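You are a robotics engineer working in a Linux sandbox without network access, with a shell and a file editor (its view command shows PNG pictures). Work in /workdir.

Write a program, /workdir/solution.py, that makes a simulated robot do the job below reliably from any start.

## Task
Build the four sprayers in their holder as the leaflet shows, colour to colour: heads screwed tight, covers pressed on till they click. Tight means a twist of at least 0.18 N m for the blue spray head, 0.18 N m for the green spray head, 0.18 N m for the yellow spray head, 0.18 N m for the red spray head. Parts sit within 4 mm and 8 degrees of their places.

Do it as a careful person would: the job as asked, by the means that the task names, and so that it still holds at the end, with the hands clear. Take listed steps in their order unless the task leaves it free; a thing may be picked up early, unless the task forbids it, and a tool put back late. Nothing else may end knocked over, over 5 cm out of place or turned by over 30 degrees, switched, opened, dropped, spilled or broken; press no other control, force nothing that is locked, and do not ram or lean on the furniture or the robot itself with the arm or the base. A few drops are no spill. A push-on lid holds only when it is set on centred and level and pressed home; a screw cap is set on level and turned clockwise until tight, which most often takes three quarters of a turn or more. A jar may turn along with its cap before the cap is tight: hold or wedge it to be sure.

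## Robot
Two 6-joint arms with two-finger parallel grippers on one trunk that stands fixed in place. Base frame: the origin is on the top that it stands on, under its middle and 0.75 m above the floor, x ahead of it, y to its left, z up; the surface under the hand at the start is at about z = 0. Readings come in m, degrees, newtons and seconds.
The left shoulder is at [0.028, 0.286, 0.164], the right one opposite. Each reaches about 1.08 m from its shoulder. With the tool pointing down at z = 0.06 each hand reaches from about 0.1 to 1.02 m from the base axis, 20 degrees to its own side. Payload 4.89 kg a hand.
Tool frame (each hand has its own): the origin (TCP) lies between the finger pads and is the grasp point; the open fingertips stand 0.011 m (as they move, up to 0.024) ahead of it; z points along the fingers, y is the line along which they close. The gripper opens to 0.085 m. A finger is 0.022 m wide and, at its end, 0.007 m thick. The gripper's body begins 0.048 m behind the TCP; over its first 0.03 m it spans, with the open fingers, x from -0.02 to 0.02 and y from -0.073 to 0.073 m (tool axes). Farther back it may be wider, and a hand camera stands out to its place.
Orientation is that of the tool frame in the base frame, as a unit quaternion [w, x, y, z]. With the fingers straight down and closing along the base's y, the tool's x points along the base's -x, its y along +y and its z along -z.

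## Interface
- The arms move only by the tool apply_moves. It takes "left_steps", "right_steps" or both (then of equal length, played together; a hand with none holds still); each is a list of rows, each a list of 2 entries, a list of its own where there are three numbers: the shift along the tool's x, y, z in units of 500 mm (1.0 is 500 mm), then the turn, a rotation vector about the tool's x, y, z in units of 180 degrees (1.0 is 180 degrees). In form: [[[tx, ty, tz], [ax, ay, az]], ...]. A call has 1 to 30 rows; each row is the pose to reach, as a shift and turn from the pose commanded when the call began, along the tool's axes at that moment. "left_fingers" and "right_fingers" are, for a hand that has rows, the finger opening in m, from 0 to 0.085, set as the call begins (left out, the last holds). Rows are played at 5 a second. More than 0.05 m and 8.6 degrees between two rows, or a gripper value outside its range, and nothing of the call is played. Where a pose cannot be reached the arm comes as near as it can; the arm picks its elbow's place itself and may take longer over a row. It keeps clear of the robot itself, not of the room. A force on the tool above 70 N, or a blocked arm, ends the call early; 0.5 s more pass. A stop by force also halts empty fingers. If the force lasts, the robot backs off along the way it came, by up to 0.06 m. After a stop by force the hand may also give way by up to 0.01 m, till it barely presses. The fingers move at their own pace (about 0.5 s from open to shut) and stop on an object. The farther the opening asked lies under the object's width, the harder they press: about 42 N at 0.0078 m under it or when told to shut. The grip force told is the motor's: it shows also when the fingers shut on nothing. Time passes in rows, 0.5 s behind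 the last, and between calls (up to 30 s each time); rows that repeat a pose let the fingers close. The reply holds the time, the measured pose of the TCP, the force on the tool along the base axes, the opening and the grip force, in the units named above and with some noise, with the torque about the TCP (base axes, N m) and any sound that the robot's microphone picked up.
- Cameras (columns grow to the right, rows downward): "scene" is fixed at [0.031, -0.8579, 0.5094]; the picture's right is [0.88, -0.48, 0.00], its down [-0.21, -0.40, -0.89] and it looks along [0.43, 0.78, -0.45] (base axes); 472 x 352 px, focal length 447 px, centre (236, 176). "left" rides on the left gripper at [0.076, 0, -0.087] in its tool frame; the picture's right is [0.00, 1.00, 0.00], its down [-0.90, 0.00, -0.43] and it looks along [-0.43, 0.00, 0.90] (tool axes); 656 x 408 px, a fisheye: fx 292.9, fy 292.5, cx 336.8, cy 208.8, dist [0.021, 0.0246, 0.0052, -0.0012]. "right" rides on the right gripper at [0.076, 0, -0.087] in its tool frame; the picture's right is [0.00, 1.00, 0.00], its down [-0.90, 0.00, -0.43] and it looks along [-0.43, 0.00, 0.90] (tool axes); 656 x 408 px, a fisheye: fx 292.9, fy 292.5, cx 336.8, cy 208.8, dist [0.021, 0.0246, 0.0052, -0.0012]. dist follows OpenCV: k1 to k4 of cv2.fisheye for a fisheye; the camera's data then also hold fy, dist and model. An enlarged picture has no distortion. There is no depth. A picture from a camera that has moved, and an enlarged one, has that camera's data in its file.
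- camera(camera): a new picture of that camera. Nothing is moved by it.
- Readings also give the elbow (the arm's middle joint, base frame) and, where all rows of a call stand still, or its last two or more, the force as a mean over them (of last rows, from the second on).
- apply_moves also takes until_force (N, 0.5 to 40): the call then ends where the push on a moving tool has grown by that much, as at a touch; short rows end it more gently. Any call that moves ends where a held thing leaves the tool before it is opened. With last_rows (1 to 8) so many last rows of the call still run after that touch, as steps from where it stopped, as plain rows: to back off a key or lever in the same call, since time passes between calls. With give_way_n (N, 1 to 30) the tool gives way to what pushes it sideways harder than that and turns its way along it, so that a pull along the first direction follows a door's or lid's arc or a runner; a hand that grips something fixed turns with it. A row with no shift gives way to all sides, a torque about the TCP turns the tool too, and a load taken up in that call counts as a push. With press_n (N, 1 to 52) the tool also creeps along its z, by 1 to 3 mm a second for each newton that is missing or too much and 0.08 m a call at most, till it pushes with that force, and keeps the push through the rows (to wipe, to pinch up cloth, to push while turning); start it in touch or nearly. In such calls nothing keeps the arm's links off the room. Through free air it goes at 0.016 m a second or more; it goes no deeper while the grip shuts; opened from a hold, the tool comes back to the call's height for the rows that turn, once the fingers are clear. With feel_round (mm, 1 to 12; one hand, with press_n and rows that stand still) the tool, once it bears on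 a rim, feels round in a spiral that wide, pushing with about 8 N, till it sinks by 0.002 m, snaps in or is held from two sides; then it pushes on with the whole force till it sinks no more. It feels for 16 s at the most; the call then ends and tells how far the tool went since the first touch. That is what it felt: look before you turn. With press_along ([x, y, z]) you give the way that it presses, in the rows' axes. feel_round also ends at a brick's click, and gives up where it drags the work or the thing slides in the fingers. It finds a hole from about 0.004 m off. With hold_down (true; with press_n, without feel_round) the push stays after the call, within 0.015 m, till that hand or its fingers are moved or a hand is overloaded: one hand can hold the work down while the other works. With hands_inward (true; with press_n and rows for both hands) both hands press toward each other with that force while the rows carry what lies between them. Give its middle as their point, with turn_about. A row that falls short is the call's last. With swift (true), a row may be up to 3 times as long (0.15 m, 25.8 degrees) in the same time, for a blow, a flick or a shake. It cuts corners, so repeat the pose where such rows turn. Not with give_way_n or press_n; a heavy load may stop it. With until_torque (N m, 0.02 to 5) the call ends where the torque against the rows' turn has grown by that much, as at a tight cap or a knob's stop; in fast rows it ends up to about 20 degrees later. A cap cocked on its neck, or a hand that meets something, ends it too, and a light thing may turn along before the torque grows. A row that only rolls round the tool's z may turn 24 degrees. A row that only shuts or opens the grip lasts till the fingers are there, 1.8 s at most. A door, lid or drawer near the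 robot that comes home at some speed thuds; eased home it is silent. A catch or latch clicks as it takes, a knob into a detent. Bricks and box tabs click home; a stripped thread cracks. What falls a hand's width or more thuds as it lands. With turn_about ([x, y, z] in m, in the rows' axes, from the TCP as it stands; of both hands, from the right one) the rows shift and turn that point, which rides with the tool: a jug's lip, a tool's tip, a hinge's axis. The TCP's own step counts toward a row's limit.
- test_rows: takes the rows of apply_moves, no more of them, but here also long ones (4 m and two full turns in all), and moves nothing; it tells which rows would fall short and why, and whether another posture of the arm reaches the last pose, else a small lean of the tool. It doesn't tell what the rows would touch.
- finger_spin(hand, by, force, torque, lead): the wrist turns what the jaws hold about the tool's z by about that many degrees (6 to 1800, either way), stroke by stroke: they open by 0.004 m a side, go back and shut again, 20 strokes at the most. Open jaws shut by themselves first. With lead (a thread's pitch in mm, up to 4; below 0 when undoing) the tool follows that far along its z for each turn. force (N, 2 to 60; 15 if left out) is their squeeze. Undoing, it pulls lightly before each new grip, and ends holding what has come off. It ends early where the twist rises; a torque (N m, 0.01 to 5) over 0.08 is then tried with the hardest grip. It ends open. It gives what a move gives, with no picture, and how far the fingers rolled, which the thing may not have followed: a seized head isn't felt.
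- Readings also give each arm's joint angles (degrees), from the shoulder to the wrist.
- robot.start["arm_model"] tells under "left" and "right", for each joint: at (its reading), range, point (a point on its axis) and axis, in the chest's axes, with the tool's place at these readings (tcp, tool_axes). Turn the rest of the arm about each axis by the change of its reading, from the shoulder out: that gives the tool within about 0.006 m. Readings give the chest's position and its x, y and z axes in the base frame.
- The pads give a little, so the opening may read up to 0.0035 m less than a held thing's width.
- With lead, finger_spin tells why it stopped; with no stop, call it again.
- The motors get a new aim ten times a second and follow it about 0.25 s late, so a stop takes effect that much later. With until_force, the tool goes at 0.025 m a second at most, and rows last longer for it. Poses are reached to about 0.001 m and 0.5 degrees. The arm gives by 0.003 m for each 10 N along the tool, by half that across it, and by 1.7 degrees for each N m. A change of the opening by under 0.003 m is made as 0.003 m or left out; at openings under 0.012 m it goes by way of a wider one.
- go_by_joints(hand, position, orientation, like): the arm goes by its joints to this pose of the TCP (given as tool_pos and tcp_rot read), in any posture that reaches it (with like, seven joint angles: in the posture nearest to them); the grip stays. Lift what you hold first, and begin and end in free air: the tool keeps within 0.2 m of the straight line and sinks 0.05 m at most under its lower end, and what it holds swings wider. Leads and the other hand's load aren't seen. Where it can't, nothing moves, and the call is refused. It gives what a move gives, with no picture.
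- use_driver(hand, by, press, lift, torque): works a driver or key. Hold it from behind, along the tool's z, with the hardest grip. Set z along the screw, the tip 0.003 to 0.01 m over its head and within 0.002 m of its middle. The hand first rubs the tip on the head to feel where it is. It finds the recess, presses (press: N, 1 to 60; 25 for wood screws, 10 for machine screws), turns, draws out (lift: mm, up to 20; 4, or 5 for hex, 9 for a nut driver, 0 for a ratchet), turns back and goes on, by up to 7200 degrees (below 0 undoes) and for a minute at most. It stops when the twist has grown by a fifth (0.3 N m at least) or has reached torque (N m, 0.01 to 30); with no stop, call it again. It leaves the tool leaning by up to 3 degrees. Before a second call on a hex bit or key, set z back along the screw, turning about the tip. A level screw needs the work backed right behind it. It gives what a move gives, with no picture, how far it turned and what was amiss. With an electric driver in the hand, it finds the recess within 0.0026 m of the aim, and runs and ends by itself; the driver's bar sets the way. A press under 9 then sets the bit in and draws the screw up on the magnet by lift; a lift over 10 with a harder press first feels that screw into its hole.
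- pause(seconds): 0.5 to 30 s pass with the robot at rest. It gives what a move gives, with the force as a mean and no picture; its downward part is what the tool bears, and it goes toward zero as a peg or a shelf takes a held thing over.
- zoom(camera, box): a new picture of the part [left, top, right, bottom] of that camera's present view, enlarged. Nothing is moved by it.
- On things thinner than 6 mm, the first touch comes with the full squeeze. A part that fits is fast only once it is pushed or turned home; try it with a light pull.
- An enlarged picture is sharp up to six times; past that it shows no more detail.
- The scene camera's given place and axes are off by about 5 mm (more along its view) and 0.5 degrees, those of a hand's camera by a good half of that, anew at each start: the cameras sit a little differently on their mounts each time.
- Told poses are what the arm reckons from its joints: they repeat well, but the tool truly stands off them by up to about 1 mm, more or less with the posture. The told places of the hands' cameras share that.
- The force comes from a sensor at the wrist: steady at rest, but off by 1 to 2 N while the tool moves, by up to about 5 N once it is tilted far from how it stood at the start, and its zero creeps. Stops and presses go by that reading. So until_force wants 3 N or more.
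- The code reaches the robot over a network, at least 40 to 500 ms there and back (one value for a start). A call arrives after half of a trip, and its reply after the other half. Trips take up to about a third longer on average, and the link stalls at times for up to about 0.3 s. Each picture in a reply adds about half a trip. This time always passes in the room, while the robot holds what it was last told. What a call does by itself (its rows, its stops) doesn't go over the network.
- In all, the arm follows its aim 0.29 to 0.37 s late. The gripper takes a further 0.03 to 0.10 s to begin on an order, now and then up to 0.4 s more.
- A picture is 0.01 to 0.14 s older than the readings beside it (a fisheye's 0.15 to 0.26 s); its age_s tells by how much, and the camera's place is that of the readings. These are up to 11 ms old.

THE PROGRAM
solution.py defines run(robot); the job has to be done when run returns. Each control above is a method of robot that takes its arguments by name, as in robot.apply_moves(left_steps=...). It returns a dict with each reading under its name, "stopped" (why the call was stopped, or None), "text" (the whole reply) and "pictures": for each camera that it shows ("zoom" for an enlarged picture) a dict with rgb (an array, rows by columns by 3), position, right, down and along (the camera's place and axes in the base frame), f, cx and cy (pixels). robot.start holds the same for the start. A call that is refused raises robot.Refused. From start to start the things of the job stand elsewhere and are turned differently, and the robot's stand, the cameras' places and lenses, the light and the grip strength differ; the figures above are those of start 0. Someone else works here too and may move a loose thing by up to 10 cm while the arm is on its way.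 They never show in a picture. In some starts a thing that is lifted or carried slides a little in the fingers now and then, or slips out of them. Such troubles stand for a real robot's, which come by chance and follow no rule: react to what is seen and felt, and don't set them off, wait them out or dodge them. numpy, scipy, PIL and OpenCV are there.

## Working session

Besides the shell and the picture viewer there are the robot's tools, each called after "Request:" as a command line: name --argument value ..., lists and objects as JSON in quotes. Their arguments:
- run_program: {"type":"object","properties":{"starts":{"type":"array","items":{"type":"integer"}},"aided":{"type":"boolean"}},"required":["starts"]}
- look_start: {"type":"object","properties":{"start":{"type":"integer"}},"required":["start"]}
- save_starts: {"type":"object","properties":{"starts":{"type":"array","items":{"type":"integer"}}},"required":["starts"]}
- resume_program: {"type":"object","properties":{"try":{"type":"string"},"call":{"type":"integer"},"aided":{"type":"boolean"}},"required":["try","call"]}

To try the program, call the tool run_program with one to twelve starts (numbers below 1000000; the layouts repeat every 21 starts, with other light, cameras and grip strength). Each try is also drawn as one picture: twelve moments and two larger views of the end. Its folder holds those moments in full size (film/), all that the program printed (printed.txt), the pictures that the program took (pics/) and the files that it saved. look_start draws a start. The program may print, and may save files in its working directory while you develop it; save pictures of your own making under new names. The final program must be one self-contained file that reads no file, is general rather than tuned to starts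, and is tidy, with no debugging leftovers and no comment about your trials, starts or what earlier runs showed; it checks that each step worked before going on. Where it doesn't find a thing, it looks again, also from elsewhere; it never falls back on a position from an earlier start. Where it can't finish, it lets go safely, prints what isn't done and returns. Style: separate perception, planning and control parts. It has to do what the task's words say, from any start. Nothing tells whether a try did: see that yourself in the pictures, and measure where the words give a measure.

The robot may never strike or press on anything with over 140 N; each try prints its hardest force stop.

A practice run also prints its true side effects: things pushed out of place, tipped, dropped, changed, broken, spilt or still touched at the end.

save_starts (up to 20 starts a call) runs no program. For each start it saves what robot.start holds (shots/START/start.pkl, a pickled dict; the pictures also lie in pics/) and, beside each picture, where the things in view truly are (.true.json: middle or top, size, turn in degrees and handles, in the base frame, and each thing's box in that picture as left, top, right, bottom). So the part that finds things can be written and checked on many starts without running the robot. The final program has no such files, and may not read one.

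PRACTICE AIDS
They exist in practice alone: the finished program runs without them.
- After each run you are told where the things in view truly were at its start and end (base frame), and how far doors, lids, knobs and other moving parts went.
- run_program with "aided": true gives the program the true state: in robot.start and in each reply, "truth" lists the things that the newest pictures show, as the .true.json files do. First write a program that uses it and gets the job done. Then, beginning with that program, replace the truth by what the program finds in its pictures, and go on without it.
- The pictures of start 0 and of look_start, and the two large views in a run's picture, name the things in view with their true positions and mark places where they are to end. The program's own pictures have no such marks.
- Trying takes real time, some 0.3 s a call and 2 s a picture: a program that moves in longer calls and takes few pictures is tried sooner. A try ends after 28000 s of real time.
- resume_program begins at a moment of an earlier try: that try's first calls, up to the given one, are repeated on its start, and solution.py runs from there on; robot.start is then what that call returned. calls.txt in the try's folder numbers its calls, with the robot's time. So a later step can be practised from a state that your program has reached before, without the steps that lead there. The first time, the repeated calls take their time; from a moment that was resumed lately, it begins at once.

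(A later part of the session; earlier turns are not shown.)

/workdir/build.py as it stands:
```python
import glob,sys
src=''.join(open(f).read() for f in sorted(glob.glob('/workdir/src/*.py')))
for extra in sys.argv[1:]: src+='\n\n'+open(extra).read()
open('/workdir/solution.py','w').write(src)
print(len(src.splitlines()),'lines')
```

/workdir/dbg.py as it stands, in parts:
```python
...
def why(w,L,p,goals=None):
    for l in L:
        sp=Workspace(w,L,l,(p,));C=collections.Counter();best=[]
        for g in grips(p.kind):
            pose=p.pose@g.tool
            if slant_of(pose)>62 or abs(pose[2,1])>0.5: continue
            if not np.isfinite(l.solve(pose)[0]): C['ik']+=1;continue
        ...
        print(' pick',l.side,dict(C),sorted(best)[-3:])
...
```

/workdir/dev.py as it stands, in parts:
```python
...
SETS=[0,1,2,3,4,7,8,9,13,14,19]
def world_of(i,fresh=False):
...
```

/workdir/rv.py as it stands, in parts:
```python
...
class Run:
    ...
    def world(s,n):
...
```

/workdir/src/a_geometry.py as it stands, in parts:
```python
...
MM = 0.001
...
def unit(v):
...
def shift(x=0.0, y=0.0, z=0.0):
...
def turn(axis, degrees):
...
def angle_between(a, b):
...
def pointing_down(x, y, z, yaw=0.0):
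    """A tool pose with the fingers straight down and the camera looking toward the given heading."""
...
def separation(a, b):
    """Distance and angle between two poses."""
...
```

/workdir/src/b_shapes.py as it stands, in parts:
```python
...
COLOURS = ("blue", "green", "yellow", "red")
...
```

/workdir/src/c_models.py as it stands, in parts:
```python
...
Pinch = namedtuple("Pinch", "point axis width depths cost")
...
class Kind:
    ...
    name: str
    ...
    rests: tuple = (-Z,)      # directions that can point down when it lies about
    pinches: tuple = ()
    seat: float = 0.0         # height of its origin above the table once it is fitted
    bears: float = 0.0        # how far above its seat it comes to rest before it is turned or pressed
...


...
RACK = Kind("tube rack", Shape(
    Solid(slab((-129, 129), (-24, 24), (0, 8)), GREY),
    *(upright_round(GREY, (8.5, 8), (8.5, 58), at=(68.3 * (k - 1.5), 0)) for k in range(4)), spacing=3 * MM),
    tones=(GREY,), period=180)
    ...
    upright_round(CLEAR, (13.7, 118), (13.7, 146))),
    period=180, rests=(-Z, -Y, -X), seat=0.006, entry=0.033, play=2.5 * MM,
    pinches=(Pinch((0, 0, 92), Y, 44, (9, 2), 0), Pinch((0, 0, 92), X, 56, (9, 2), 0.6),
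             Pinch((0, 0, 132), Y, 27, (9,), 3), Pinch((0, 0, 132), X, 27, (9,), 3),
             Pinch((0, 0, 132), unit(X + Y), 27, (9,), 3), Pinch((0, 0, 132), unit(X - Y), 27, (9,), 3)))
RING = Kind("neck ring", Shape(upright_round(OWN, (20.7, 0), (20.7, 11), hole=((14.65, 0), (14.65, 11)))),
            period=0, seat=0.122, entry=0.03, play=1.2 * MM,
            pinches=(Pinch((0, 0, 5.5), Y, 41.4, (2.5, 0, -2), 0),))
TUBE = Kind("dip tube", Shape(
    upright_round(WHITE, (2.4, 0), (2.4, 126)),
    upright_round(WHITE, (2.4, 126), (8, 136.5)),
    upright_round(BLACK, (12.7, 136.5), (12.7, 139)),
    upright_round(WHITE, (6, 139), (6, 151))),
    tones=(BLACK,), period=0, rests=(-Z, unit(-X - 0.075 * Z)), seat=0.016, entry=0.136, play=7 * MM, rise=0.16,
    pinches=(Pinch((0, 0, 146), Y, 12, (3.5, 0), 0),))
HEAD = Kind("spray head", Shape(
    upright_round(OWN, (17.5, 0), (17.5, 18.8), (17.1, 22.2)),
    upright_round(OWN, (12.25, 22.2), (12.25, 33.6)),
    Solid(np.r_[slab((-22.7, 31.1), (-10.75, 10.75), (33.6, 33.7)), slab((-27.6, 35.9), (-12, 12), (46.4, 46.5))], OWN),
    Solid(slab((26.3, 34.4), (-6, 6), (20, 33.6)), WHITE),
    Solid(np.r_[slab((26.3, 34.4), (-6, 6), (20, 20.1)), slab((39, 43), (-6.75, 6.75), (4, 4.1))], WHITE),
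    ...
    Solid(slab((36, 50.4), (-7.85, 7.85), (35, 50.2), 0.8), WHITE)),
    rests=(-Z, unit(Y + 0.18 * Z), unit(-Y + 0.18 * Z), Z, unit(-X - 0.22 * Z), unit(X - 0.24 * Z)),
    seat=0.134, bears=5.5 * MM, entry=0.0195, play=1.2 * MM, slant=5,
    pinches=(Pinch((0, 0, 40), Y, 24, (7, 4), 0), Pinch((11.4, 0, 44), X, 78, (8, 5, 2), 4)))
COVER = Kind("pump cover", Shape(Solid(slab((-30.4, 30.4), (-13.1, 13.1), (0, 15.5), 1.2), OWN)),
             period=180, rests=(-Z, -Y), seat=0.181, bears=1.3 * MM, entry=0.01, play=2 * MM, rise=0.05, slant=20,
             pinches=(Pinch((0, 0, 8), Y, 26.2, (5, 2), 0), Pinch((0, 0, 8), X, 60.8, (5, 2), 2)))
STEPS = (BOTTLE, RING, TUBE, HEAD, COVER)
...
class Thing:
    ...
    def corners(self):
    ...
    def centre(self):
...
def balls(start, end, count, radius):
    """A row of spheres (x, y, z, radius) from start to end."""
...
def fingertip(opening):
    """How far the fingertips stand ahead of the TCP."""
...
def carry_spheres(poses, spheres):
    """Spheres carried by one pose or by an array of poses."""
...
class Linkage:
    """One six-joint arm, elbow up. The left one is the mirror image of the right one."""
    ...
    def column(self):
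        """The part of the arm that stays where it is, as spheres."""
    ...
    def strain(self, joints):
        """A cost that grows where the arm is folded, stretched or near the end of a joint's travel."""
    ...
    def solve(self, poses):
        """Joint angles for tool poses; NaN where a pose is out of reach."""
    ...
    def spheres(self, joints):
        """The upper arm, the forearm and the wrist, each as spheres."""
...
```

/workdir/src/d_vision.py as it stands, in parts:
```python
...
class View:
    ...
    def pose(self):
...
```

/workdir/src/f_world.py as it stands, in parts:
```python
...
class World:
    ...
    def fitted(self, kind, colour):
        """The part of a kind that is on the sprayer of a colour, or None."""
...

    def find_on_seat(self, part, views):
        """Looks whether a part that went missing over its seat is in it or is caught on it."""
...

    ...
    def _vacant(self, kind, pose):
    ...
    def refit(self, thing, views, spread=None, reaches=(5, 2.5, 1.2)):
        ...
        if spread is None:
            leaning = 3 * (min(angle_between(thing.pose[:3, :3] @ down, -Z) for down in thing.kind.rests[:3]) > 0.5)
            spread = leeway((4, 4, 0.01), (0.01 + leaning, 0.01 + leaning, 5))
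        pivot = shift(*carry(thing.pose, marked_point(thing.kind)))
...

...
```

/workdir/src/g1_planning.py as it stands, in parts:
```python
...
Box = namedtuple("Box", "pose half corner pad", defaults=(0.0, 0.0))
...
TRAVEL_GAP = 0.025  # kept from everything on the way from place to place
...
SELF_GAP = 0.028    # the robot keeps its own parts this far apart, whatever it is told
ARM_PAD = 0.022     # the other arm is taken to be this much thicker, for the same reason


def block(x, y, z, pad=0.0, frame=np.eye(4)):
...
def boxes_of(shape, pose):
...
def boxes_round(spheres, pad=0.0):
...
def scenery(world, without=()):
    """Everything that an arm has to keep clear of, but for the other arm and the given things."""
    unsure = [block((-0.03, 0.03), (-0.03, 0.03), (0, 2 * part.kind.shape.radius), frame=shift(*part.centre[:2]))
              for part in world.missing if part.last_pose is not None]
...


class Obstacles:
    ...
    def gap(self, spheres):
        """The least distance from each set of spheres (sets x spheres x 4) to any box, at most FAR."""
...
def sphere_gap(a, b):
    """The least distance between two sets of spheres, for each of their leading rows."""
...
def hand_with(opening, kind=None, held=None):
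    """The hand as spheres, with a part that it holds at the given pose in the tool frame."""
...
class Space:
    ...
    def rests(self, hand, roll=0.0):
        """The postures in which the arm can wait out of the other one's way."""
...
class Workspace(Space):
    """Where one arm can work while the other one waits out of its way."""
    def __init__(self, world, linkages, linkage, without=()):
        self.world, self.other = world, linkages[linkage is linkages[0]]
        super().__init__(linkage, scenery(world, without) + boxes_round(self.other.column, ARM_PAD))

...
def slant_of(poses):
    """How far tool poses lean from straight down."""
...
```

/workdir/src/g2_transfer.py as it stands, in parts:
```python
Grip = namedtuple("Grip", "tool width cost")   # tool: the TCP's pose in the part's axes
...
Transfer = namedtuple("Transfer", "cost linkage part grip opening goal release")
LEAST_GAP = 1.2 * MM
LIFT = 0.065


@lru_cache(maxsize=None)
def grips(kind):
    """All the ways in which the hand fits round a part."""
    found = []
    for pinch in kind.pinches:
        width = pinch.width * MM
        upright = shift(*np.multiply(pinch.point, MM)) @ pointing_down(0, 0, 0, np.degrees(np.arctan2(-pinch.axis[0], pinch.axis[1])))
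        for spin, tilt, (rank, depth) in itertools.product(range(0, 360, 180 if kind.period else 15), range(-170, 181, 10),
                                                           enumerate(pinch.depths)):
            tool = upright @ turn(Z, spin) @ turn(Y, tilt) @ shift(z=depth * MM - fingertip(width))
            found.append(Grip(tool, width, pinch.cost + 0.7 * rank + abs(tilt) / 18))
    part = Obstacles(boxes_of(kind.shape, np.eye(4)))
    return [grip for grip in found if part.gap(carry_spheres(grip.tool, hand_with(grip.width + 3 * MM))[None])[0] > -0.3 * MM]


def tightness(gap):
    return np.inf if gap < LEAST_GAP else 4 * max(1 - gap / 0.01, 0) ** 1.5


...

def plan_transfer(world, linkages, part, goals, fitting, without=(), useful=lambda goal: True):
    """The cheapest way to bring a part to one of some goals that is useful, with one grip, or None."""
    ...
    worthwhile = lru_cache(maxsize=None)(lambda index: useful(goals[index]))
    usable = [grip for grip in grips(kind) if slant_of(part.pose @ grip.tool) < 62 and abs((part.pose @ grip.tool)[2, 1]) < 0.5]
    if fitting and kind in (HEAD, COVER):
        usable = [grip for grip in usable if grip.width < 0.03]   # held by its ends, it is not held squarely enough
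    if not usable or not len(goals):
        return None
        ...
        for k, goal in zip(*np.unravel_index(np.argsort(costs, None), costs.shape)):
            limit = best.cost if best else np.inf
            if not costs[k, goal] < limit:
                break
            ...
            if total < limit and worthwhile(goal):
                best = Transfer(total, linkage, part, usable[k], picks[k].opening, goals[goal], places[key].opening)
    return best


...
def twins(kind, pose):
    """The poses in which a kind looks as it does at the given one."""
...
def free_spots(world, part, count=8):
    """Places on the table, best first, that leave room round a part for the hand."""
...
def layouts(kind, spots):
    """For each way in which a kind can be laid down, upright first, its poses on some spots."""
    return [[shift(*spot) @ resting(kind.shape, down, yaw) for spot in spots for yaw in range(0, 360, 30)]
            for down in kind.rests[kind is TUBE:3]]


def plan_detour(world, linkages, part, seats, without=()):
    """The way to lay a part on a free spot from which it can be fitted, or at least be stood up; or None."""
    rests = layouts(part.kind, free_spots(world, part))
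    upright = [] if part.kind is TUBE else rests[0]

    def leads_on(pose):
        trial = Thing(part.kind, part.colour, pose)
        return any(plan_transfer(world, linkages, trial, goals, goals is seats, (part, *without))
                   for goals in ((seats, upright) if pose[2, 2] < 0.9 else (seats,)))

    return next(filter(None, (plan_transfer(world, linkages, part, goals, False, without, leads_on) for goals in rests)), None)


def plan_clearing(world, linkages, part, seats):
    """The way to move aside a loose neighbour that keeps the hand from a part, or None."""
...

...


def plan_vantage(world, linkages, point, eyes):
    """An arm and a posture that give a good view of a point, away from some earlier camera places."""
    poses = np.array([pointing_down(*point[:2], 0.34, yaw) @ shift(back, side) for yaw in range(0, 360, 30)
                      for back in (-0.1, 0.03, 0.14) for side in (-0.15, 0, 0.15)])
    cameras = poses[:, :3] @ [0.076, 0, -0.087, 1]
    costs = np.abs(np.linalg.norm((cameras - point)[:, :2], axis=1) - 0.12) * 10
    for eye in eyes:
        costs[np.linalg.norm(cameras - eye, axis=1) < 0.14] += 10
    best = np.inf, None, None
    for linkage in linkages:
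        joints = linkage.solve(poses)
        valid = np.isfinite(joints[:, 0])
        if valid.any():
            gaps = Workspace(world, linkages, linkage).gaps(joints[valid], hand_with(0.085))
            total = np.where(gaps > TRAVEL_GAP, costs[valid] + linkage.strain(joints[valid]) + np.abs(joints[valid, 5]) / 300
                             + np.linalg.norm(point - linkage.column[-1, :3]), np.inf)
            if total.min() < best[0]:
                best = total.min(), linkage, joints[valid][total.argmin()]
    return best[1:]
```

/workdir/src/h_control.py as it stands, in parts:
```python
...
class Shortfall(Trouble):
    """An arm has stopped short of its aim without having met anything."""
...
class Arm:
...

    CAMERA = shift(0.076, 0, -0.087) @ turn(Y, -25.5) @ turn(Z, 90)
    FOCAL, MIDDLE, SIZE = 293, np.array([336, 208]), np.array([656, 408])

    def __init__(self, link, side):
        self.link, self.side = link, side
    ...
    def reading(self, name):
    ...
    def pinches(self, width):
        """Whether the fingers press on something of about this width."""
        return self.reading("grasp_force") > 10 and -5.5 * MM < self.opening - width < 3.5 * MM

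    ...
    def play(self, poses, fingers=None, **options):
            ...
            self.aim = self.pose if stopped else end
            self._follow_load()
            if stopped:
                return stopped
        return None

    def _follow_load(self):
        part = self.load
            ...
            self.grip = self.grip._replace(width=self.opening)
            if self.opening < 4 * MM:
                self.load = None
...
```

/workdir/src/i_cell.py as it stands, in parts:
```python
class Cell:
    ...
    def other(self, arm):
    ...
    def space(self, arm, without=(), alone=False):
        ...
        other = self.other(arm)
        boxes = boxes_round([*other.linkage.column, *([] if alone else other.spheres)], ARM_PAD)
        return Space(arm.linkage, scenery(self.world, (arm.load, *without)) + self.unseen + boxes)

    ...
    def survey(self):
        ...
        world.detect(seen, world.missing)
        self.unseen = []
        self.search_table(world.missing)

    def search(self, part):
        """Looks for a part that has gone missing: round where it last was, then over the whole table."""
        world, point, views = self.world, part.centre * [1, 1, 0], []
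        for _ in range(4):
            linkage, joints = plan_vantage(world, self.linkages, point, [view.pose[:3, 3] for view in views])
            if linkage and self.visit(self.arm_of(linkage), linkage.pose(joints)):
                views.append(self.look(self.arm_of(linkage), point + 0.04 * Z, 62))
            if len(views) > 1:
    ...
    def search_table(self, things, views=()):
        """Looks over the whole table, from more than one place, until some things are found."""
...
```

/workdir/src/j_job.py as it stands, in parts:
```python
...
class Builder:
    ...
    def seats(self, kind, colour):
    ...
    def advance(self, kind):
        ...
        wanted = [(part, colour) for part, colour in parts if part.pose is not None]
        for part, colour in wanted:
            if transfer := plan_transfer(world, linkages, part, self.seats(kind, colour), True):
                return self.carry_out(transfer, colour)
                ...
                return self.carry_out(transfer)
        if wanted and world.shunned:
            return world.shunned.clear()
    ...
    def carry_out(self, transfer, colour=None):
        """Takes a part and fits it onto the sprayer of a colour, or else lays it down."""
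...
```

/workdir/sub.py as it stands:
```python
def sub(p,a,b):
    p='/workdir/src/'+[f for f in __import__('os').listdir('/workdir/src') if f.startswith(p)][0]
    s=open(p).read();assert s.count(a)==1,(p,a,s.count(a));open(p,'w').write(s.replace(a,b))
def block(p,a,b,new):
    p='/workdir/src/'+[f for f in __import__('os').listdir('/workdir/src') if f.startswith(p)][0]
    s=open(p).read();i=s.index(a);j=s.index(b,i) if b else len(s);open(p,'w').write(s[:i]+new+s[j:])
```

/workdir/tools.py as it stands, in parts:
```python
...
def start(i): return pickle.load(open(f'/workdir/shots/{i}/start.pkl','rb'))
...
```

```bash
cd /workdir; cat > t.py <<'E'
from sub import *
# models: spare pinches, more rests
sub('c_',"""    pinches: tuple = ()
""","""    pinches: tuple = ()       # the pinches by which it can be fitted
    spares: tuple = ()        # those that are only good for moving it about
""")
sub('c_',"""             Pinch((0, 0, 132), unit(X + Y), 27, (9,), 3), Pinch((0, 0, 132), unit(X - Y), 27, (9,), 3)))""",
"""             Pinch((0, 0, 132), unit(X + Y), 27, (9,), 3), Pinch((0, 0, 132), unit(X - Y), 27, (9,), 3)),
    spares=(Pinch((0, 0, 45), Y, 44, (9,), 2), Pinch((0, 0, 45), X, 56, (9,), 2)))""")
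sub('c_',"""            period=0, seat=0.122,""","""            period=0, rests=(-Z, -X), seat=0.122,""")
sub('c_',"""    pinches=(Pinch((0, 0, 146), Y, 12, (3.5, 0), 0),))""","""    pinches=(Pinch((0, 0, 146), Y, 12, (3.5, 0), 0),),
    spares=tuple(Pinch((0, 0, height), Y, 4.8, (4, 2.5), 3 - height / 50) for height in (110, 80, 50, 20)))""")
sub('c_',"""    rests=(-Z, unit(Y + 0.18 * Z), unit(-Y + 0.18 * Z), Z, unit(-X - 0.22 * Z), unit(X - 0.24 * Z)),""",
"""    rests=(-Z, unit(-X - 0.22 * Z), unit(Y + 0.18 * Z), unit(-Y + 0.18 * Z), unit(X - 0.24 * Z), Z),""")
sub('c_',"""    pinches=(Pinch((0, 0, 40), Y, 24, (7, 4), 0), Pinch((11.4, 0, 44), X, 78, (8, 5, 2), 4)))""",
"""    pinches=(Pinch((0, 0, 40), Y, 24, (7, 4), 0),),
    spares=(Pinch((25, 0, 41), Y, 24, (5,), 1.5), Pinch((-17, 0, 41), Y, 24, (5,), 1.5), Pinch((0, 0, 10), Y, 35, (6,), 1.5),
            Pinch((11.4, 0, 44), X, 78, (8, 5, 2), 3), Pinch((0, 0, 28.6), Z, 57.3, (12, 7), 3)))""")
sub('c_',"""             period=180, rests=(-Z, -Y), seat""","""             period=180, rests=(-Z, -Y, -X), seat""")
sub('c_',"""             pinches=(Pinch((0, 0, 8), Y, 26.2, (5, 2), 0), Pinch((0, 0, 8), X, 60.8, (5, 2), 2)))""",
"""             pinches=(Pinch((0, 0, 8), Y, 26.2, (5, 2), 0),),
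             spares=(Pinch((0, 0, 8), X, 60.8, (5, 2), 2), *(Pinch((x, 0, 8), Y, 26.2, (5, 2), 1.5) for x in (-20, 20))))""")
block('g2','@lru_cache(maxsize=None)\ndef grips','def tightness','''@lru_cache(maxsize=None)
def grips(kind, fitting):
    """All the ways in which the hand fits round a part. Where it leans, the pinch may lie off the middle of the pads."""
    found = []
    for pinch in kind.pinches + (() if fitting else kind.spares):
        width, along = pinch.width * MM, X if pinch.axis[2] else -Z
        square = shift(*np.multiply(pinch.point, MM))
        square[:3, :3] = np.c_[np.cross(pinch.axis, along), pinch.axis, along]
        for spin, tilt, (rank, depth), aside in itertools.product(
                range(0, 360, 180 if kind.period else 15), range(-170, 181, 10), enumerate(pinch.depths),
                (0, -5, 5) if kind in (RING, COVER) else (0,)):
            tool = square @ turn(Z, spin) @ turn(Y, tilt) @ shift(aside * MM, 0, depth * MM - fingertip(width))
            found.append(Grip(tool, width, pinch.cost + 0.7 * rank + 0.3 * abs(aside) + abs(tilt) / 18 * fitting))
    part = Obstacles(boxes_of(kind.shape, np.eye(4)))
    return [grip for grip in found if part.gap(carry_spheres(grip.tool, hand_with(grip.width + 3 * MM))[None])[0] > -0.3 * MM]


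''')
sub('g2',"""    usable = [grip for grip in grips(kind) if slant_of(part.pose @ grip.tool) < 62 and abs((part.pose @ grip.tool)[2, 1]) < 0.5]
    if fitting and kind in (HEAD, COVER):
        usable = [grip for grip in usable if grip.width < 0.03]   # held by its ends, it is not held squarely enough
""","""    usable = [grip for grip in grips(kind, fitting)
              if slant_of(part.pose @ grip.tool) < 62 and abs((part.pose @ grip.tool)[2, 1]) < 0.6]
""")
sub('g2',"""            for down in kind.rests[kind is TUBE:3]]""","""            for down in kind.rests[kind is TUBE:{RING: 1, COVER: 2}.get(kind, 4)]]""")
sub('f_',"""            leaning = 3 * (min(angle_between(thing.pose[:3, :3] @ down, -Z) for down in thing.kind.rests[:3]) > 0.5)
""","""            leaning = 3 * (angle_between(thing.pose[:3, 2], Z) > 0.5)
""")
# the other arm's base
sub('g1',"""ARM_PAD = 0.022     # the other arm is taken to be this much thicker, for the same reason
""","""ARM_PAD = 0.022     # the other arm is taken to be this much thicker, for the same reason
COLUMN_PAD = 0.037  # and so is the column that it stands on
""")
sub('g1',"boxes_round(self.other.column, ARM_PAD))","boxes_round(self.other.column, COLUMN_PAD))")
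sub('i_',"""        boxes = boxes_round([*other.linkage.column, *([] if alone else other.spheres)], ARM_PAD)
""","""        boxes = boxes_round(other.linkage.column, COLUMN_PAD) + boxes_round([] if alone else other.spheres, ARM_PAD)
""")
sub('h_',"""        return self.reading("grasp_force") > 10 and -5.5 * MM < self.opening - width < 3.5 * MM""",
"""        return self.reading("grasp_force") > 10 and max(width - 5.5 * MM, self.SHUT) < self.opening < width + 3.5 * MM""")
sub('h_',"if self.opening < 4 * MM:","if self.opening <= self.SHUT:")
sub('h_',"""np.array([656, 408])
""","""np.array([656, 408])
    SHUT = 1.2 * MM   # fingers that are open no wider than this hold nothing
""")
sub('h_',"""            self._follow_load()
        return touched
""","""            self._follow_load()
        elif separation(self.pose, self.aim)[0] > 6 * MM and self.load is None:
            self.aim = self.pose
            raise Shortfall(f"the {self.side} arm fell short")
        return touched
""")
E
python t.py; python build.py; cat dev.py | head -60; sed -i 's/for g in grips(p.kind):/for g in grips(p.kind,False):/' dbg.py; OMP_NUM_THREADS=1 timeout 550 python pl.py 7 14 2 9
```

```text
2322 lines
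import glob,os,json,pickle,sys,time
for _f in sorted(glob.glob('/workdir/src/*.py')): exec(compile(open(_f).read(),_f,'exec'))
from tools import montage,loadpic,P,plane_view
np.set_printoptions(precision=4,suppress=True,linewidth=200)
def table_of(rgb):
    l=log_colour(rgb).reshape(-1,3);d=l[:,0]-l[:,2];k=(l[:,1]>np.percentile(l[:,1],45))&(d<0.6)
    k&=d>np.percentile(d[k],40)
    return np.median(l[k],0)
def draw(view,outs,pose,scale=1,im=None):
    im=cv2.resize(view.rgb,None,fx=scale,fy=scale,interpolation=cv2.INTER_CUBIC) if im is None else im
    for o in outs:
        px=view.project(carry(pose,o.points))
        for p,t,f in zip(px,o.target,o.found):
            c=lambda a:tuple(((a+0.5)*scale*16-8).astype(int).tolist())
            cv2.circle(im,c(p),16,(255,0,255) if f else (255,255,255),-1,cv2.LINE_AA,4)
            if f: cv2.line(im,c(p),c(t),(0,255,255),1,cv2.LINE_AA,4)
    return im
def pv(v,o,u,w,ur,vr,res,**k):
    p=dict(rgb=v.rgb,position=v.pose[:3,3],right=v.pose[:3,0],down=v.pose[:3,1],along=v.pose[:3,2],f=v.focal[0],cx=v.middle[0],cy=v.middle[1])
    return plane_view(p,o,u,w,ur,vr,res,**k)
def survey(i):
    f=glob.glob(f'/workdir/runs/0[12][09]_start{i}/shots.pkl')[0];shots=pickle.load(open(f,'rb'))
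    lens={s:Lens() for s in('left','right')};views={s:[View(p,lens[s],sp) for k,p,sp in shots if k==s] for s in lens};hs=[]
    for s in('right','left'):
        lens[s].table=table_colour(views[s]);h=Thing(HOLDER,pose=spot_holder(views[s]));calibrate(lens[s],views[s],h);hs.append(h)
    return views['right']+views['left'],hs[0]
def truth(i):
    pts={}
    for f in glob.glob(f'/workdir/shots/{i}/pics/*.true.json'):
        for t in json.load(open(f))['things']: pts[(t['name'],tuple(np.round(t['centre'],2)))]=t
    return list(pts.values())
SETS=[0,1,2,3,4,7,8,9,13,14,19]
def world_of(i,fresh=False):
    f=f'/workdir/tmp/world{i}.pkl'
    w=World()
    if not fresh and os.path.exists(f):
        d=pickle.load(open(f,'rb'));w.wall=d['wall']
        for t,p in zip((w.holder,w.rack,w.stand,w.leaflet,*w.parts),d['poses']): t.pose=p
        return w,None
    views,w.holder=survey(i);w.find_leaflet(views);w.find_wall(views);w.detect(views,[w.stand,w.rack,*w.parts])
    pickle.dump(dict(wall=w.wall,poses=[t.pose for t in (w.holder,w.rack,w.stand,w.leaflet,*w.parts)]),open(f,'wb'))
    return w,views
def tilt(p): return angle_between(p[:3,2],Z)
def compare(w,tr):
    out=[]
    for t in w.parts:
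        if t.pose is None: out.append(f'{t}: MISSING');continue
        c=[x for x in tr if x['name'].split()[-1]==t.kind.name.split()[-1] and x['name'].startswith(t.colour)]
        if not c:
            if tilt(t.pose)>1 or t.pose[2,3]>0.001: out.append(f'{t}: ? {t.centre.round(3)} tilt {tilt(t.pose):.0f} z {t.pose[2,3]*1000:.0f}')
            continue
        x=min(c,key=lambda x:np.linalg.norm(t.centre-x['centre']));e=(t.centre-x['centre'])*1000
        dy=wrapped(heading(t.pose)-x['yaw'],t.kind.period) if t.kind.period else 0
        if np.abs(e).max()>1.8 or abs(dy)>2.5 or abs(tilt(t.pose)-x['tilt'])>2: out.append(f'{t}: err {e.round(1)} yaw {dy:.0f} tilt {tilt(t.pose):.0f}/{x["tilt"]}')
    return out
def crop(view,point,size=0.07,out=220):
    c=view.project(point);r=np.linalg.norm(view.project(point+size*unit(np.cross(X,point-view.pose[:3,3])))-c)
    return c,r
def closeup(view,thing,pose,others=(),size=0.055,out=230,tone=None,reach=1.5):
    pt=carry(pose,marked_point(thing.kind));c,r=crop(view,pt,size);s=out/(2*r);M=np.c_[np.eye(2)*s,(0.5-(c-r))*s-0.5]
== 7
  ottle l 0.1 s0 +20 (0.1s) | r 0.3 s0 +20 (0.0s) | r 0.0 s0 +20 (0.0s) | r 0.0 s0 +20 (0.0s)
   ring l 2.4 s10 +20 (4.1s) | l 3.9 s10 +20 (7.0s) | l 0.7 s0 +20 (0.9s) | l 2.9 s10 +20 (2.0s)
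   tube l 0.4 s0 +20 (0.8s) | l 0.4 s0 +20 (0.4s) | r 0.4 s0 +20 (0.2s) | l 0.6 s0 +20 (0.3s)
   head l 2.8 s0 +20 (0.0s) | l 0.6 s0 +20 (0.0s) | r 1.3 s18 +20 (0.0s) | r 0.5 s0 +20 (0.0s)
  cover DOWNl 10.0 s40 +20 (2.4s) | l 1.6 s0 +20 (0.1s) | DOWNr 5.2 s30 +20 (1.2s) | r 0.6 s0 +20 (0.0s) | r 0.8 s0 +20 (0.0s) | DOWNr 3.0 s10 +20 (1.0s) | r 0.7 s0 +20 (0.0s)
== 14
  ottle l 0.1 s0 +20 (0.1s) | l 0.2 s0 +20 (0.0s) | l 0.2 s0 +20 (0.0s) | r 0.1 s0 +20 (0.0s)
   ring l 3.0 s10 +20 (6.4s) | r 13.3 s60 +20 (6.4s) | l 3.4 s10 +20 (0.8s) | l 0.7 s0 +20 (0.6s)
   tube l 1.3 s0 +20 (0.7s) | r 0.4 s0 +20 (0.2s) | r 0.5 s0 +20 (0.2s) | r 0.7 s0 +20 (0.2s)
   head r 0.9 s0 +20 (0.0s) | r 0.8 s0 +20 (0.0s) | r 2.9 s0 +20 (0.0s) | r 1.1 s0 +20 (0.0s)
  cover l 0.7 s0 +20 (0.1s) | l 0.6 s1 +20 (0.0s) | r 0.9 s0 +20 (0.0s) | r 0.6 s0 +20 (0.0s)
== 2
  ottle l 0.2 s0 +20 (0.0s) | r 1.8 s0 +20 (0.0s) | l 0.1 s0 +20 (0.0s) | r 0.0 s0 +20 (0.0s)
   ring l 0.8 s0 +20 (1.2s) | l 0.7 s0 +20 (0.8s) | l 1.1 s0 +20 (1.9s) | r 1.0 s0 +20 (1.3s)
   tube r 0.5 s0 +20 (0.3s) | l 1.3 s0 +20 (0.8s) | r 0.5 s0 +20 (0.3s) | r 0.8 s0 +20 (0.3s)
   head DOWNl 0.8 s10 +20 (0.4s) | l 0.7 s0 +20 (0.0s) | r 0.7 s0 +20 (0.1s) | r 0.7 s0 +20 (0.0s) | r 0.8 s0 +20 (0.0s)
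  cover l 10.3 s20 +7 (0.6s) | r 2.3 s0 +13 (0.4s) | r 2.0 s10 +20 (0.1s) | r 0.8 s0 +20 (0.0s)
== 9
  ottle l 0.1 s0 +20 (0.0s) | r 0.4 s0 +20 (0.0s) | l 0.2 s0 +20 (0.0s) | l 0.1 s0 +20 (0.0s)
   ring r 2.6 s0 +20 (1.4s) | l 0.7 s0 +20 (0.7s) | l 0.7 s0 +20 (0.7s) | l 0.7 s0 +20 (1.0s)
   tube l 1.4 s0 +20 (0.5s) | r 0.5 s0 +20 (0.2s) | r 0.7 s0 +20 (0.2s) | r 0.4 s0 +20 (0.2s)
   head r 0.9 s0 +20 (0.0s) | r 0.3 s0 +20 (0.0s) | r 0.5 s0 +20 (0.0s) | r 1.3 s0 +20 (0.1s)
  cover l 3.2 s10 +20 (0.3s) | DOWNr 5.6 s30 +20 (1.7s) | r 2.7 s10 +20 (0.1s) | r 0.4 s0 +20 (0.0s) | r 0.5 s0 +20 (0.0s)
```

```bash
cd /workdir; cat > t.py <<'E'
from sub import *
block('g2','        for spin, tilt, (rank, depth), aside in','    part = Obstacles(boxes_of(kind.shape, np.eye(4)))','''        for spin, tilt, (rank, depth) in itertools.product(range(0, 360, 180 if kind.period else 15), range(-170, 181, 10),
                                                           enumerate(pinch.depths)):
            tool = square @ turn(Z, spin) @ turn(Y, tilt) @ shift(z=depth * MM - fingertip(width))
            found.append(Grip(tool, width, pinch.cost + 0.7 * rank + abs(tilt) / 18 * fitting))
            lean = -tool[2, 0] * tool[2, 2]
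            if kind in (RING, COVER) and abs(lean) > 0.3:
                found.append(Grip(tool @ shift(np.sign(lean) * 5 * MM), width, found[-1].cost + 1))
''')
sub('g2','''    """All the ways in which the hand fits round a part. Where it leans, the pinch may lie off the middle of the pads."""''',
'''    """All the ways in which the hand fits round a part. Leaning fingers may take a flat part with their lower corners."""''')
sub('g2','''LIFT = 0.065
''','''LIFT = 0.065
EASY = 6     # a transfer that costs less is not worth going round
''')
block('g2','def plan_detour','def plan_clearing','''def plan_detour(world, linkages, part, seats, without=()):
    """The way to lay a part on a free spot from which it is easily fitted, or at least stood up; or None."""
    rests = layouts(part.kind, free_spots(world, part))
    upright = [] if part.kind is TUBE else rests[0]

    def leads_on(pose):
        trial = Thing(part.kind, part.colour, pose)
        return any(plan_transfer(world, linkages, trial, goals, goals is seats, (part, *without), limit=limit)
                   for goals, limit in ((seats, EASY + 4 * (pose[2, 2] < 0.9)), (upright, 2 * EASY * (pose[2, 2] < 0.9))))

    return next(filter(None, (plan_transfer(world, linkages, part, goals, False, without, leads_on) for goals in rests)), None)


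''')
sub('g2',"without=(), useful=lambda goal: True):","without=(), useful=lambda goal: True, limit=np.inf):")
sub('g2',"""            limit = best.cost if best else np.inf
""","")
sub('g2',"""                best = Transfer(total, linkage, part, usable[k], picks[k].opening, goals[goal], places[key].opening)
""","""                limit, best = total, Transfer(total, linkage, part, usable[k], picks[k].opening, goals[goal], places[key].opening)
""")
sub('g2',"if not usable or not len(goals):","if not usable or not len(goals) or not limit:")
block('g2','def plan_vantage',None,'''def plan_vantage(world, linkages, point, eyes):
    """An arm and a posture that give a good view of a point against the table, away from some earlier camera places."""
    poses = np.array([pointing_down(*point[:2], 0.34, yaw) @ shift(back, side) for yaw in range(0, 360, 30)
                      for back in (-0.1, 0.03, 0.14) for side in (-0.15, 0, 0.15)])
    cameras = poses[:, :3] @ [0.076, 0, -0.087, 1]
    sights = balls(cameras, point + (point - cameras) * point[2] / (cameras - point)[:, 2:], 14, 0.03)
    costs = np.abs(np.linalg.norm((cameras - point)[:, :2], axis=1) - 0.12) * 10
    for eye in eyes:
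        costs[np.linalg.norm(cameras - eye, axis=1) < 0.14] += 10
    best = np.inf, None, None
    for linkage in linkages:
        joints = linkage.solve(poses)
        valid = np.isfinite(joints[:, 0])
        if valid.any():
            joints, space = joints[valid], Workspace(world, linkages, linkage)
            gaps = [sphere_gap(sights[valid], spheres) for spheres in (*linkage.spheres(joints)[:2], linkage.column, space.other.column)]
            total = (costs[valid] + linkage.strain(joints) + np.abs(joints[:, 5]) / 300 + np.linalg.norm(point - linkage.column[-1, :3])
                     - 100 * np.minimum(np.min(gaps, axis=0), 0))
            total[space.gaps(joints, hand_with(0.085)) < TRAVEL_GAP] = np.inf
            if total.min() < best[0]:
                best = total.min(), linkage, joints[total.argmin()]
    return best[1:]
''')
sub('f_',"""    def find_on_seat(self""","""    def expect_tubes(self):
        \"\"\"Notes the rack's empty posts as the places in which to look for the tubes that have not been seen.\"\"\"
        posts = [] if self.rack.pose is None else [self.rack.pose @ shift(*post.centre[:2], 8 * MM) for post in RACK.shape.solids[1:]]
        for tube, post in zip((part for part in self.missing if part.kind is TUBE), (post for post in posts if self._vacant(TUBE, post))):
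            tube.last_pose = post

    def find_on_seat(self""")
sub('i_',"""        self.unseen = []
        self.search_table(world.missing)
""","""        world.expect_tubes()
        self.unseen = []
        self.search_table([thing for thing in world.missing if thing.last_pose is None])
""")
sub('i_',"""        world, point, views = self.world, part.centre * [1, 1, 0], []
""","""        world, point, views = self.world, part.centre * [1, 1, 0] + (0.1 if part.kind is TUBE else 0.04) * Z, []
""")
sub('i_',"point + 0.04 * Z, 62))","point, 62))")
sub('g1',"(0, 2 * part.kind.shape.radius)","(0, 2.1 * part.kind.shape.radius)")
block('j_',"""        for part, colour in wanted:
            if transfer := plan_transfer""","""        if wanted and world.shunned:""","""        plans = []
        for part, colour in wanted:
            if transfer := plan_transfer(world, linkages, part, self.seats(kind, colour), True):
                if transfer.cost < EASY:
                    return self.carry_out(transfer, colour)
                plans.append((transfer.cost - 3, transfer, colour))
        for part, colour in wanted:
            if transfer := plan_detour(world, linkages, part, self.seats(kind, colour)):
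                plans.append((transfer.cost, transfer, None))
        if plans:
            return self.carry_out(*min(plans, key=lambda plan: plan[0])[1:])
        for part, colour in wanted:
            if transfer := plan_clearing(world, linkages, part, self.seats(kind, colour)):
                return self.carry_out(transfer)
""")
E
python t.py; python build.py; sed -n '/def advance/,/def carry_out/p' src/j_job.py
```

```text
2341 lines
    def advance(self, kind):
        """Fits one more part of a kind, or else does something that makes that possible."""
        cell, world, linkages = self.cell, self.world, self.cell.linkages
        for part in world.missing:
            if part.last_pose is not None:
                return cell.search(part)
        parts = [(part, colour) for colour in self.pending(kind) for part in world.parts
                 if part.kind is kind and not part.fitted and (kind is TUBE or part.colour == colour)]
        wanted = [(part, colour) for part, colour in parts if part.pose is not None]
        plans = []
        for part, colour in wanted:
            if transfer := plan_transfer(world, linkages, part, self.seats(kind, colour), True):
                if transfer.cost < EASY:
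                    return self.carry_out(transfer, colour)
                plans.append((transfer.cost - 3, transfer, colour))
        for part, colour in wanted:
            if transfer := plan_detour(world, linkages, part, self.seats(kind, colour)):
                plans.append((transfer.cost, transfer, None))
        if plans:
            return self.carry_out(*min(plans, key=lambda plan: plan[0])[1:])
        for part, colour in wanted:
            if transfer := plan_clearing(world, linkages, part, self.seats(kind, colour)):
                return self.carry_out(transfer)
        if wanted and world.shunned:
            return world.shunned.clear()
        if wanted:
            return self.give_up(self.pending(kind), f"no hand can get at its {kind.name}")
        cell.search_table([part for part, _ in parts])
        if all(part.pose is None for part, _ in parts):
            self.give_up(self.pending(kind), f"its {kind.name} is nowhere to be seen")

    def carry_out(self, transfer, colour=None):
```

```bash
cd /workdir; cat > t.py <<'E'
from sub import *
block('j_',"""        wanted = [(part, colour) for part, colour in parts if""","""        if wanted and world.shunned:""","""        wanted = [(part, colour, self.seats(kind, colour)) for part, colour in parts if part.pose is not None]
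        if plan := plan_next(world, linkages, wanted):
            return self.carry_out(*plan)
""")
sub('j_',"def carry_out(self, transfer, colour=None):","def carry_out(self, transfer, colour):")
sub('g2',"def plan_vantage",'''def plan_next(world, linkages, tasks):
    """The best next transfer for some tasks (part, colour, seats) and, if it fits a part, the colour; or None."""
    plans = []
    for part, colour, seats in tasks:
        if transfer := plan_transfer(world, linkages, part, seats, True):
            if transfer.cost < EASY:
                return transfer, colour
            plans.append((transfer.cost - 3, transfer, colour))
    tasks = {part: seats for part, _, seats in tasks}.items()
    plans += [(transfer.cost, transfer, None) for task in tasks if (transfer := plan_detour(world, linkages, *task))]
    if plans:
        return min(plans, key=lambda plan: plan[0])[1:]
    return next(((transfer, None) for task in tasks if (transfer := plan_clearing(world, linkages, *task))), None)


def plan_vantage''')
E
python t.py; python build.py; cat > pl.py <<'E'
from rv import *
from tools import start
from multiprocessing import Pool
RUNS={int(r.split('start')[1]):os.path.basename(r) for r in sorted(glob.glob('/workdir/runs/03[39]_*'))}
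def load(i):
    w=world_of(i)[0] if i in SETS else Run(RUNS[i]).world(Run(RUNS[i]).d['states'][0]['n'])
    st=start(0);L=[Linkage(s,st) for s in('right','left')]
    w.fixtures=[Box(shift(*l.column[0,:2],0.02),np.array([0.078,0.078,0.02]),0.078) for l in L]
    w.expect_tubes()
    for p in w.missing:
        if p.last_pose is not None: p.pose=p.last_pose
    return w,L
def seats_of(w,kind,c):
    seat=w.seat(kind,c);return twins(kind,seat@turn(Z,809) if kind is HEAD else seat)
def tasks(w,kind): return [(p,c,seats_of(w,kind,c)) for c in COLOURS[::-1] if not w.fitted(kind,c) for p in w.loose if p.kind is kind and (kind is TUBE or p.colour==c)]
def do(w,T,c):
    T.part.pose=T.goal
    if c: T.part.pose=w.seat(T.part.kind,c);T.part.fitted=True;T.part.colour=c
def say(T,c): return f'{"" if c else "DOWN "}{T.part.colour[:1]}:{T.linkage.side[0]} {T.cost:.1f} s{slant_of(T.part.pose@T.grip.tool):.0f}/{slant_of(T.goal@T.grip.tool):.0f} w{T.grip.width*1000:.0f}+{(T.opening-T.grip.width)*1000:.0f}'
def one(i):
    w,L=load(i);out=[f'== {i}']
    for kind in STEPS:
        row=[];t=time.process_time()
        for n in range(12):
            ts=tasks(w,kind)
            if not ts: break
            plan=plan_next(w,L,ts)
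            if not plan: row.append('NONE');plan=Transfer(99,L[0],ts[0][0],Grip(np.eye(4),0,0),0,ts[0][2][0],0),ts[0][1]
            if plan[0].cost>3 or not plan[1]: row.append(say(*plan))
            do(w,*plan)
        if row: out.append('  '+kind.name[-5:]+' '+' | '.join(row)+' (%.0fs)'%(time.process_time()-t))
    return '\n'.join(out)
if __name__=='__main__':
    with Pool(2) as p:
        for r in p.imap(one,[int(a) for a in sys.argv[1:]] or sorted({*SETS,*RUNS})): print(r,flush=True)
E
OMP_NUM_THREADS=1 timeout 570 python pl.py
```

```text
2344 lines
== 0
  ottle y:r 3.1 s10/10 w44+20 (0s)
  cover DOWN g:r 2.5 s0/0 w61+20 | DOWN b:l 4.7 s20/20 w61+20 (4s)
== 1
   ring r:r 3.5 s0/0 w41+20 | b:l 4.3 s20/20 w41+20 (5s)
  cover DOWN g:l 3.9 s20/20 w26+20 (2s)
== 2
   head DOWN r:l 0.8 s10/10 w24+20 (1s)
  cover DOWN r:r 2.9 s10/10 w61+20 (1s)
== 3
   ring r:r 4.5 s20/20 w41+20 (6s)
   head DOWN r:r 0.8 s10/10 w24+20 | DOWN g:r 3.2 s40/40 w24+20 (1s)
  cover DOWN r:l 2.3 s10/10 w26+20 | DOWN g:r 3.1 s30/30 w26+20 (3s)
== 4
   ring b:r 5.0 s20/20 w41+20 (7s)
   head DOWN g:r 3.6 s0/0 w78+7 | DOWN g:r 9.0 s40/60 w78+7 (1s)
== 5
   ring b:l 4.4 s20/20 w41+20 (3s)
   head DOWN r:r 4.3 s8/0 w78+7 | DOWN r:l 7.9 s50/50 w78+7 | r:l 3.8 s0/0 w24+20 (1s)
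  cover DOWN g:r 4.1 s30/30 w26+20 (1s)
== 6
   ring DOWN r:r 8.8 s50/50 w41+20 (27s)
   head DOWN b:r 3.9 s40/40 w24+20 | DOWN r:r 5.6 s20/20 w24+13 (2s)
== 7
   ring y:l 3.9 s10/10 w41+20 (9s)
  cover DOWN b:r 3.0 s10/10 w26+20 | DOWN y:r 5.2 s30/30 w61+20 | DOWN r:l 9.5 s40/40 w61+20 (6s)
== 8
   head DOWN g:r 6.8 s20/20 w78+7 | DOWN g:r 9.5 s50/50 w78+7 (2s)
== 9
  cover r:l 3.2 s10/10 w26+20 | DOWN y:r 5.5 s30/30 w61+20 (1s)
== 10
   ring g:l 4.3 s20/20 w41+20 (9s)
  cover DOWN y:r 2.9 s10/10 w61+20 (2s)
== 11
   head DOWN g:r 1.6 s9/20 w24+20 (0s)
  cover DOWN y:l 6.6 s10/10 w61+20 (3s)
== 12
   ring r:r 3.8 s10/10 w41+20 (6s)
   head DOWN g:r 0.8 s10/10 w24+20 | DOWN b:r 1.7 s10/10 w24+20 (1s)
  cover DOWN g:r 5.1 s20/20 w61+20 (2s)
== 13
  cover DOWN b:r 5.2 s0/0 w61+20 (1s)
== 14
   ring r:l 3.0 s10/10 w41+20 | g:l 3.4 s10/10 w41+20 | DOWN y:r 8.5 s60/60 w41+20 (23s)
== 15
   ring y:l 4.1 s10/10 w41+20 (11s)
   head DOWN b:r 4.7 s20/20 w78+7 (1s)
  cover DOWN y:l 4.5 s20/20 w61+20 (2s)
== 19
   head b:l 4.2 s4/0 w24+20 (0s)
  cover DOWN b:l 6.6 s30/30 w61+20 (0s)
```

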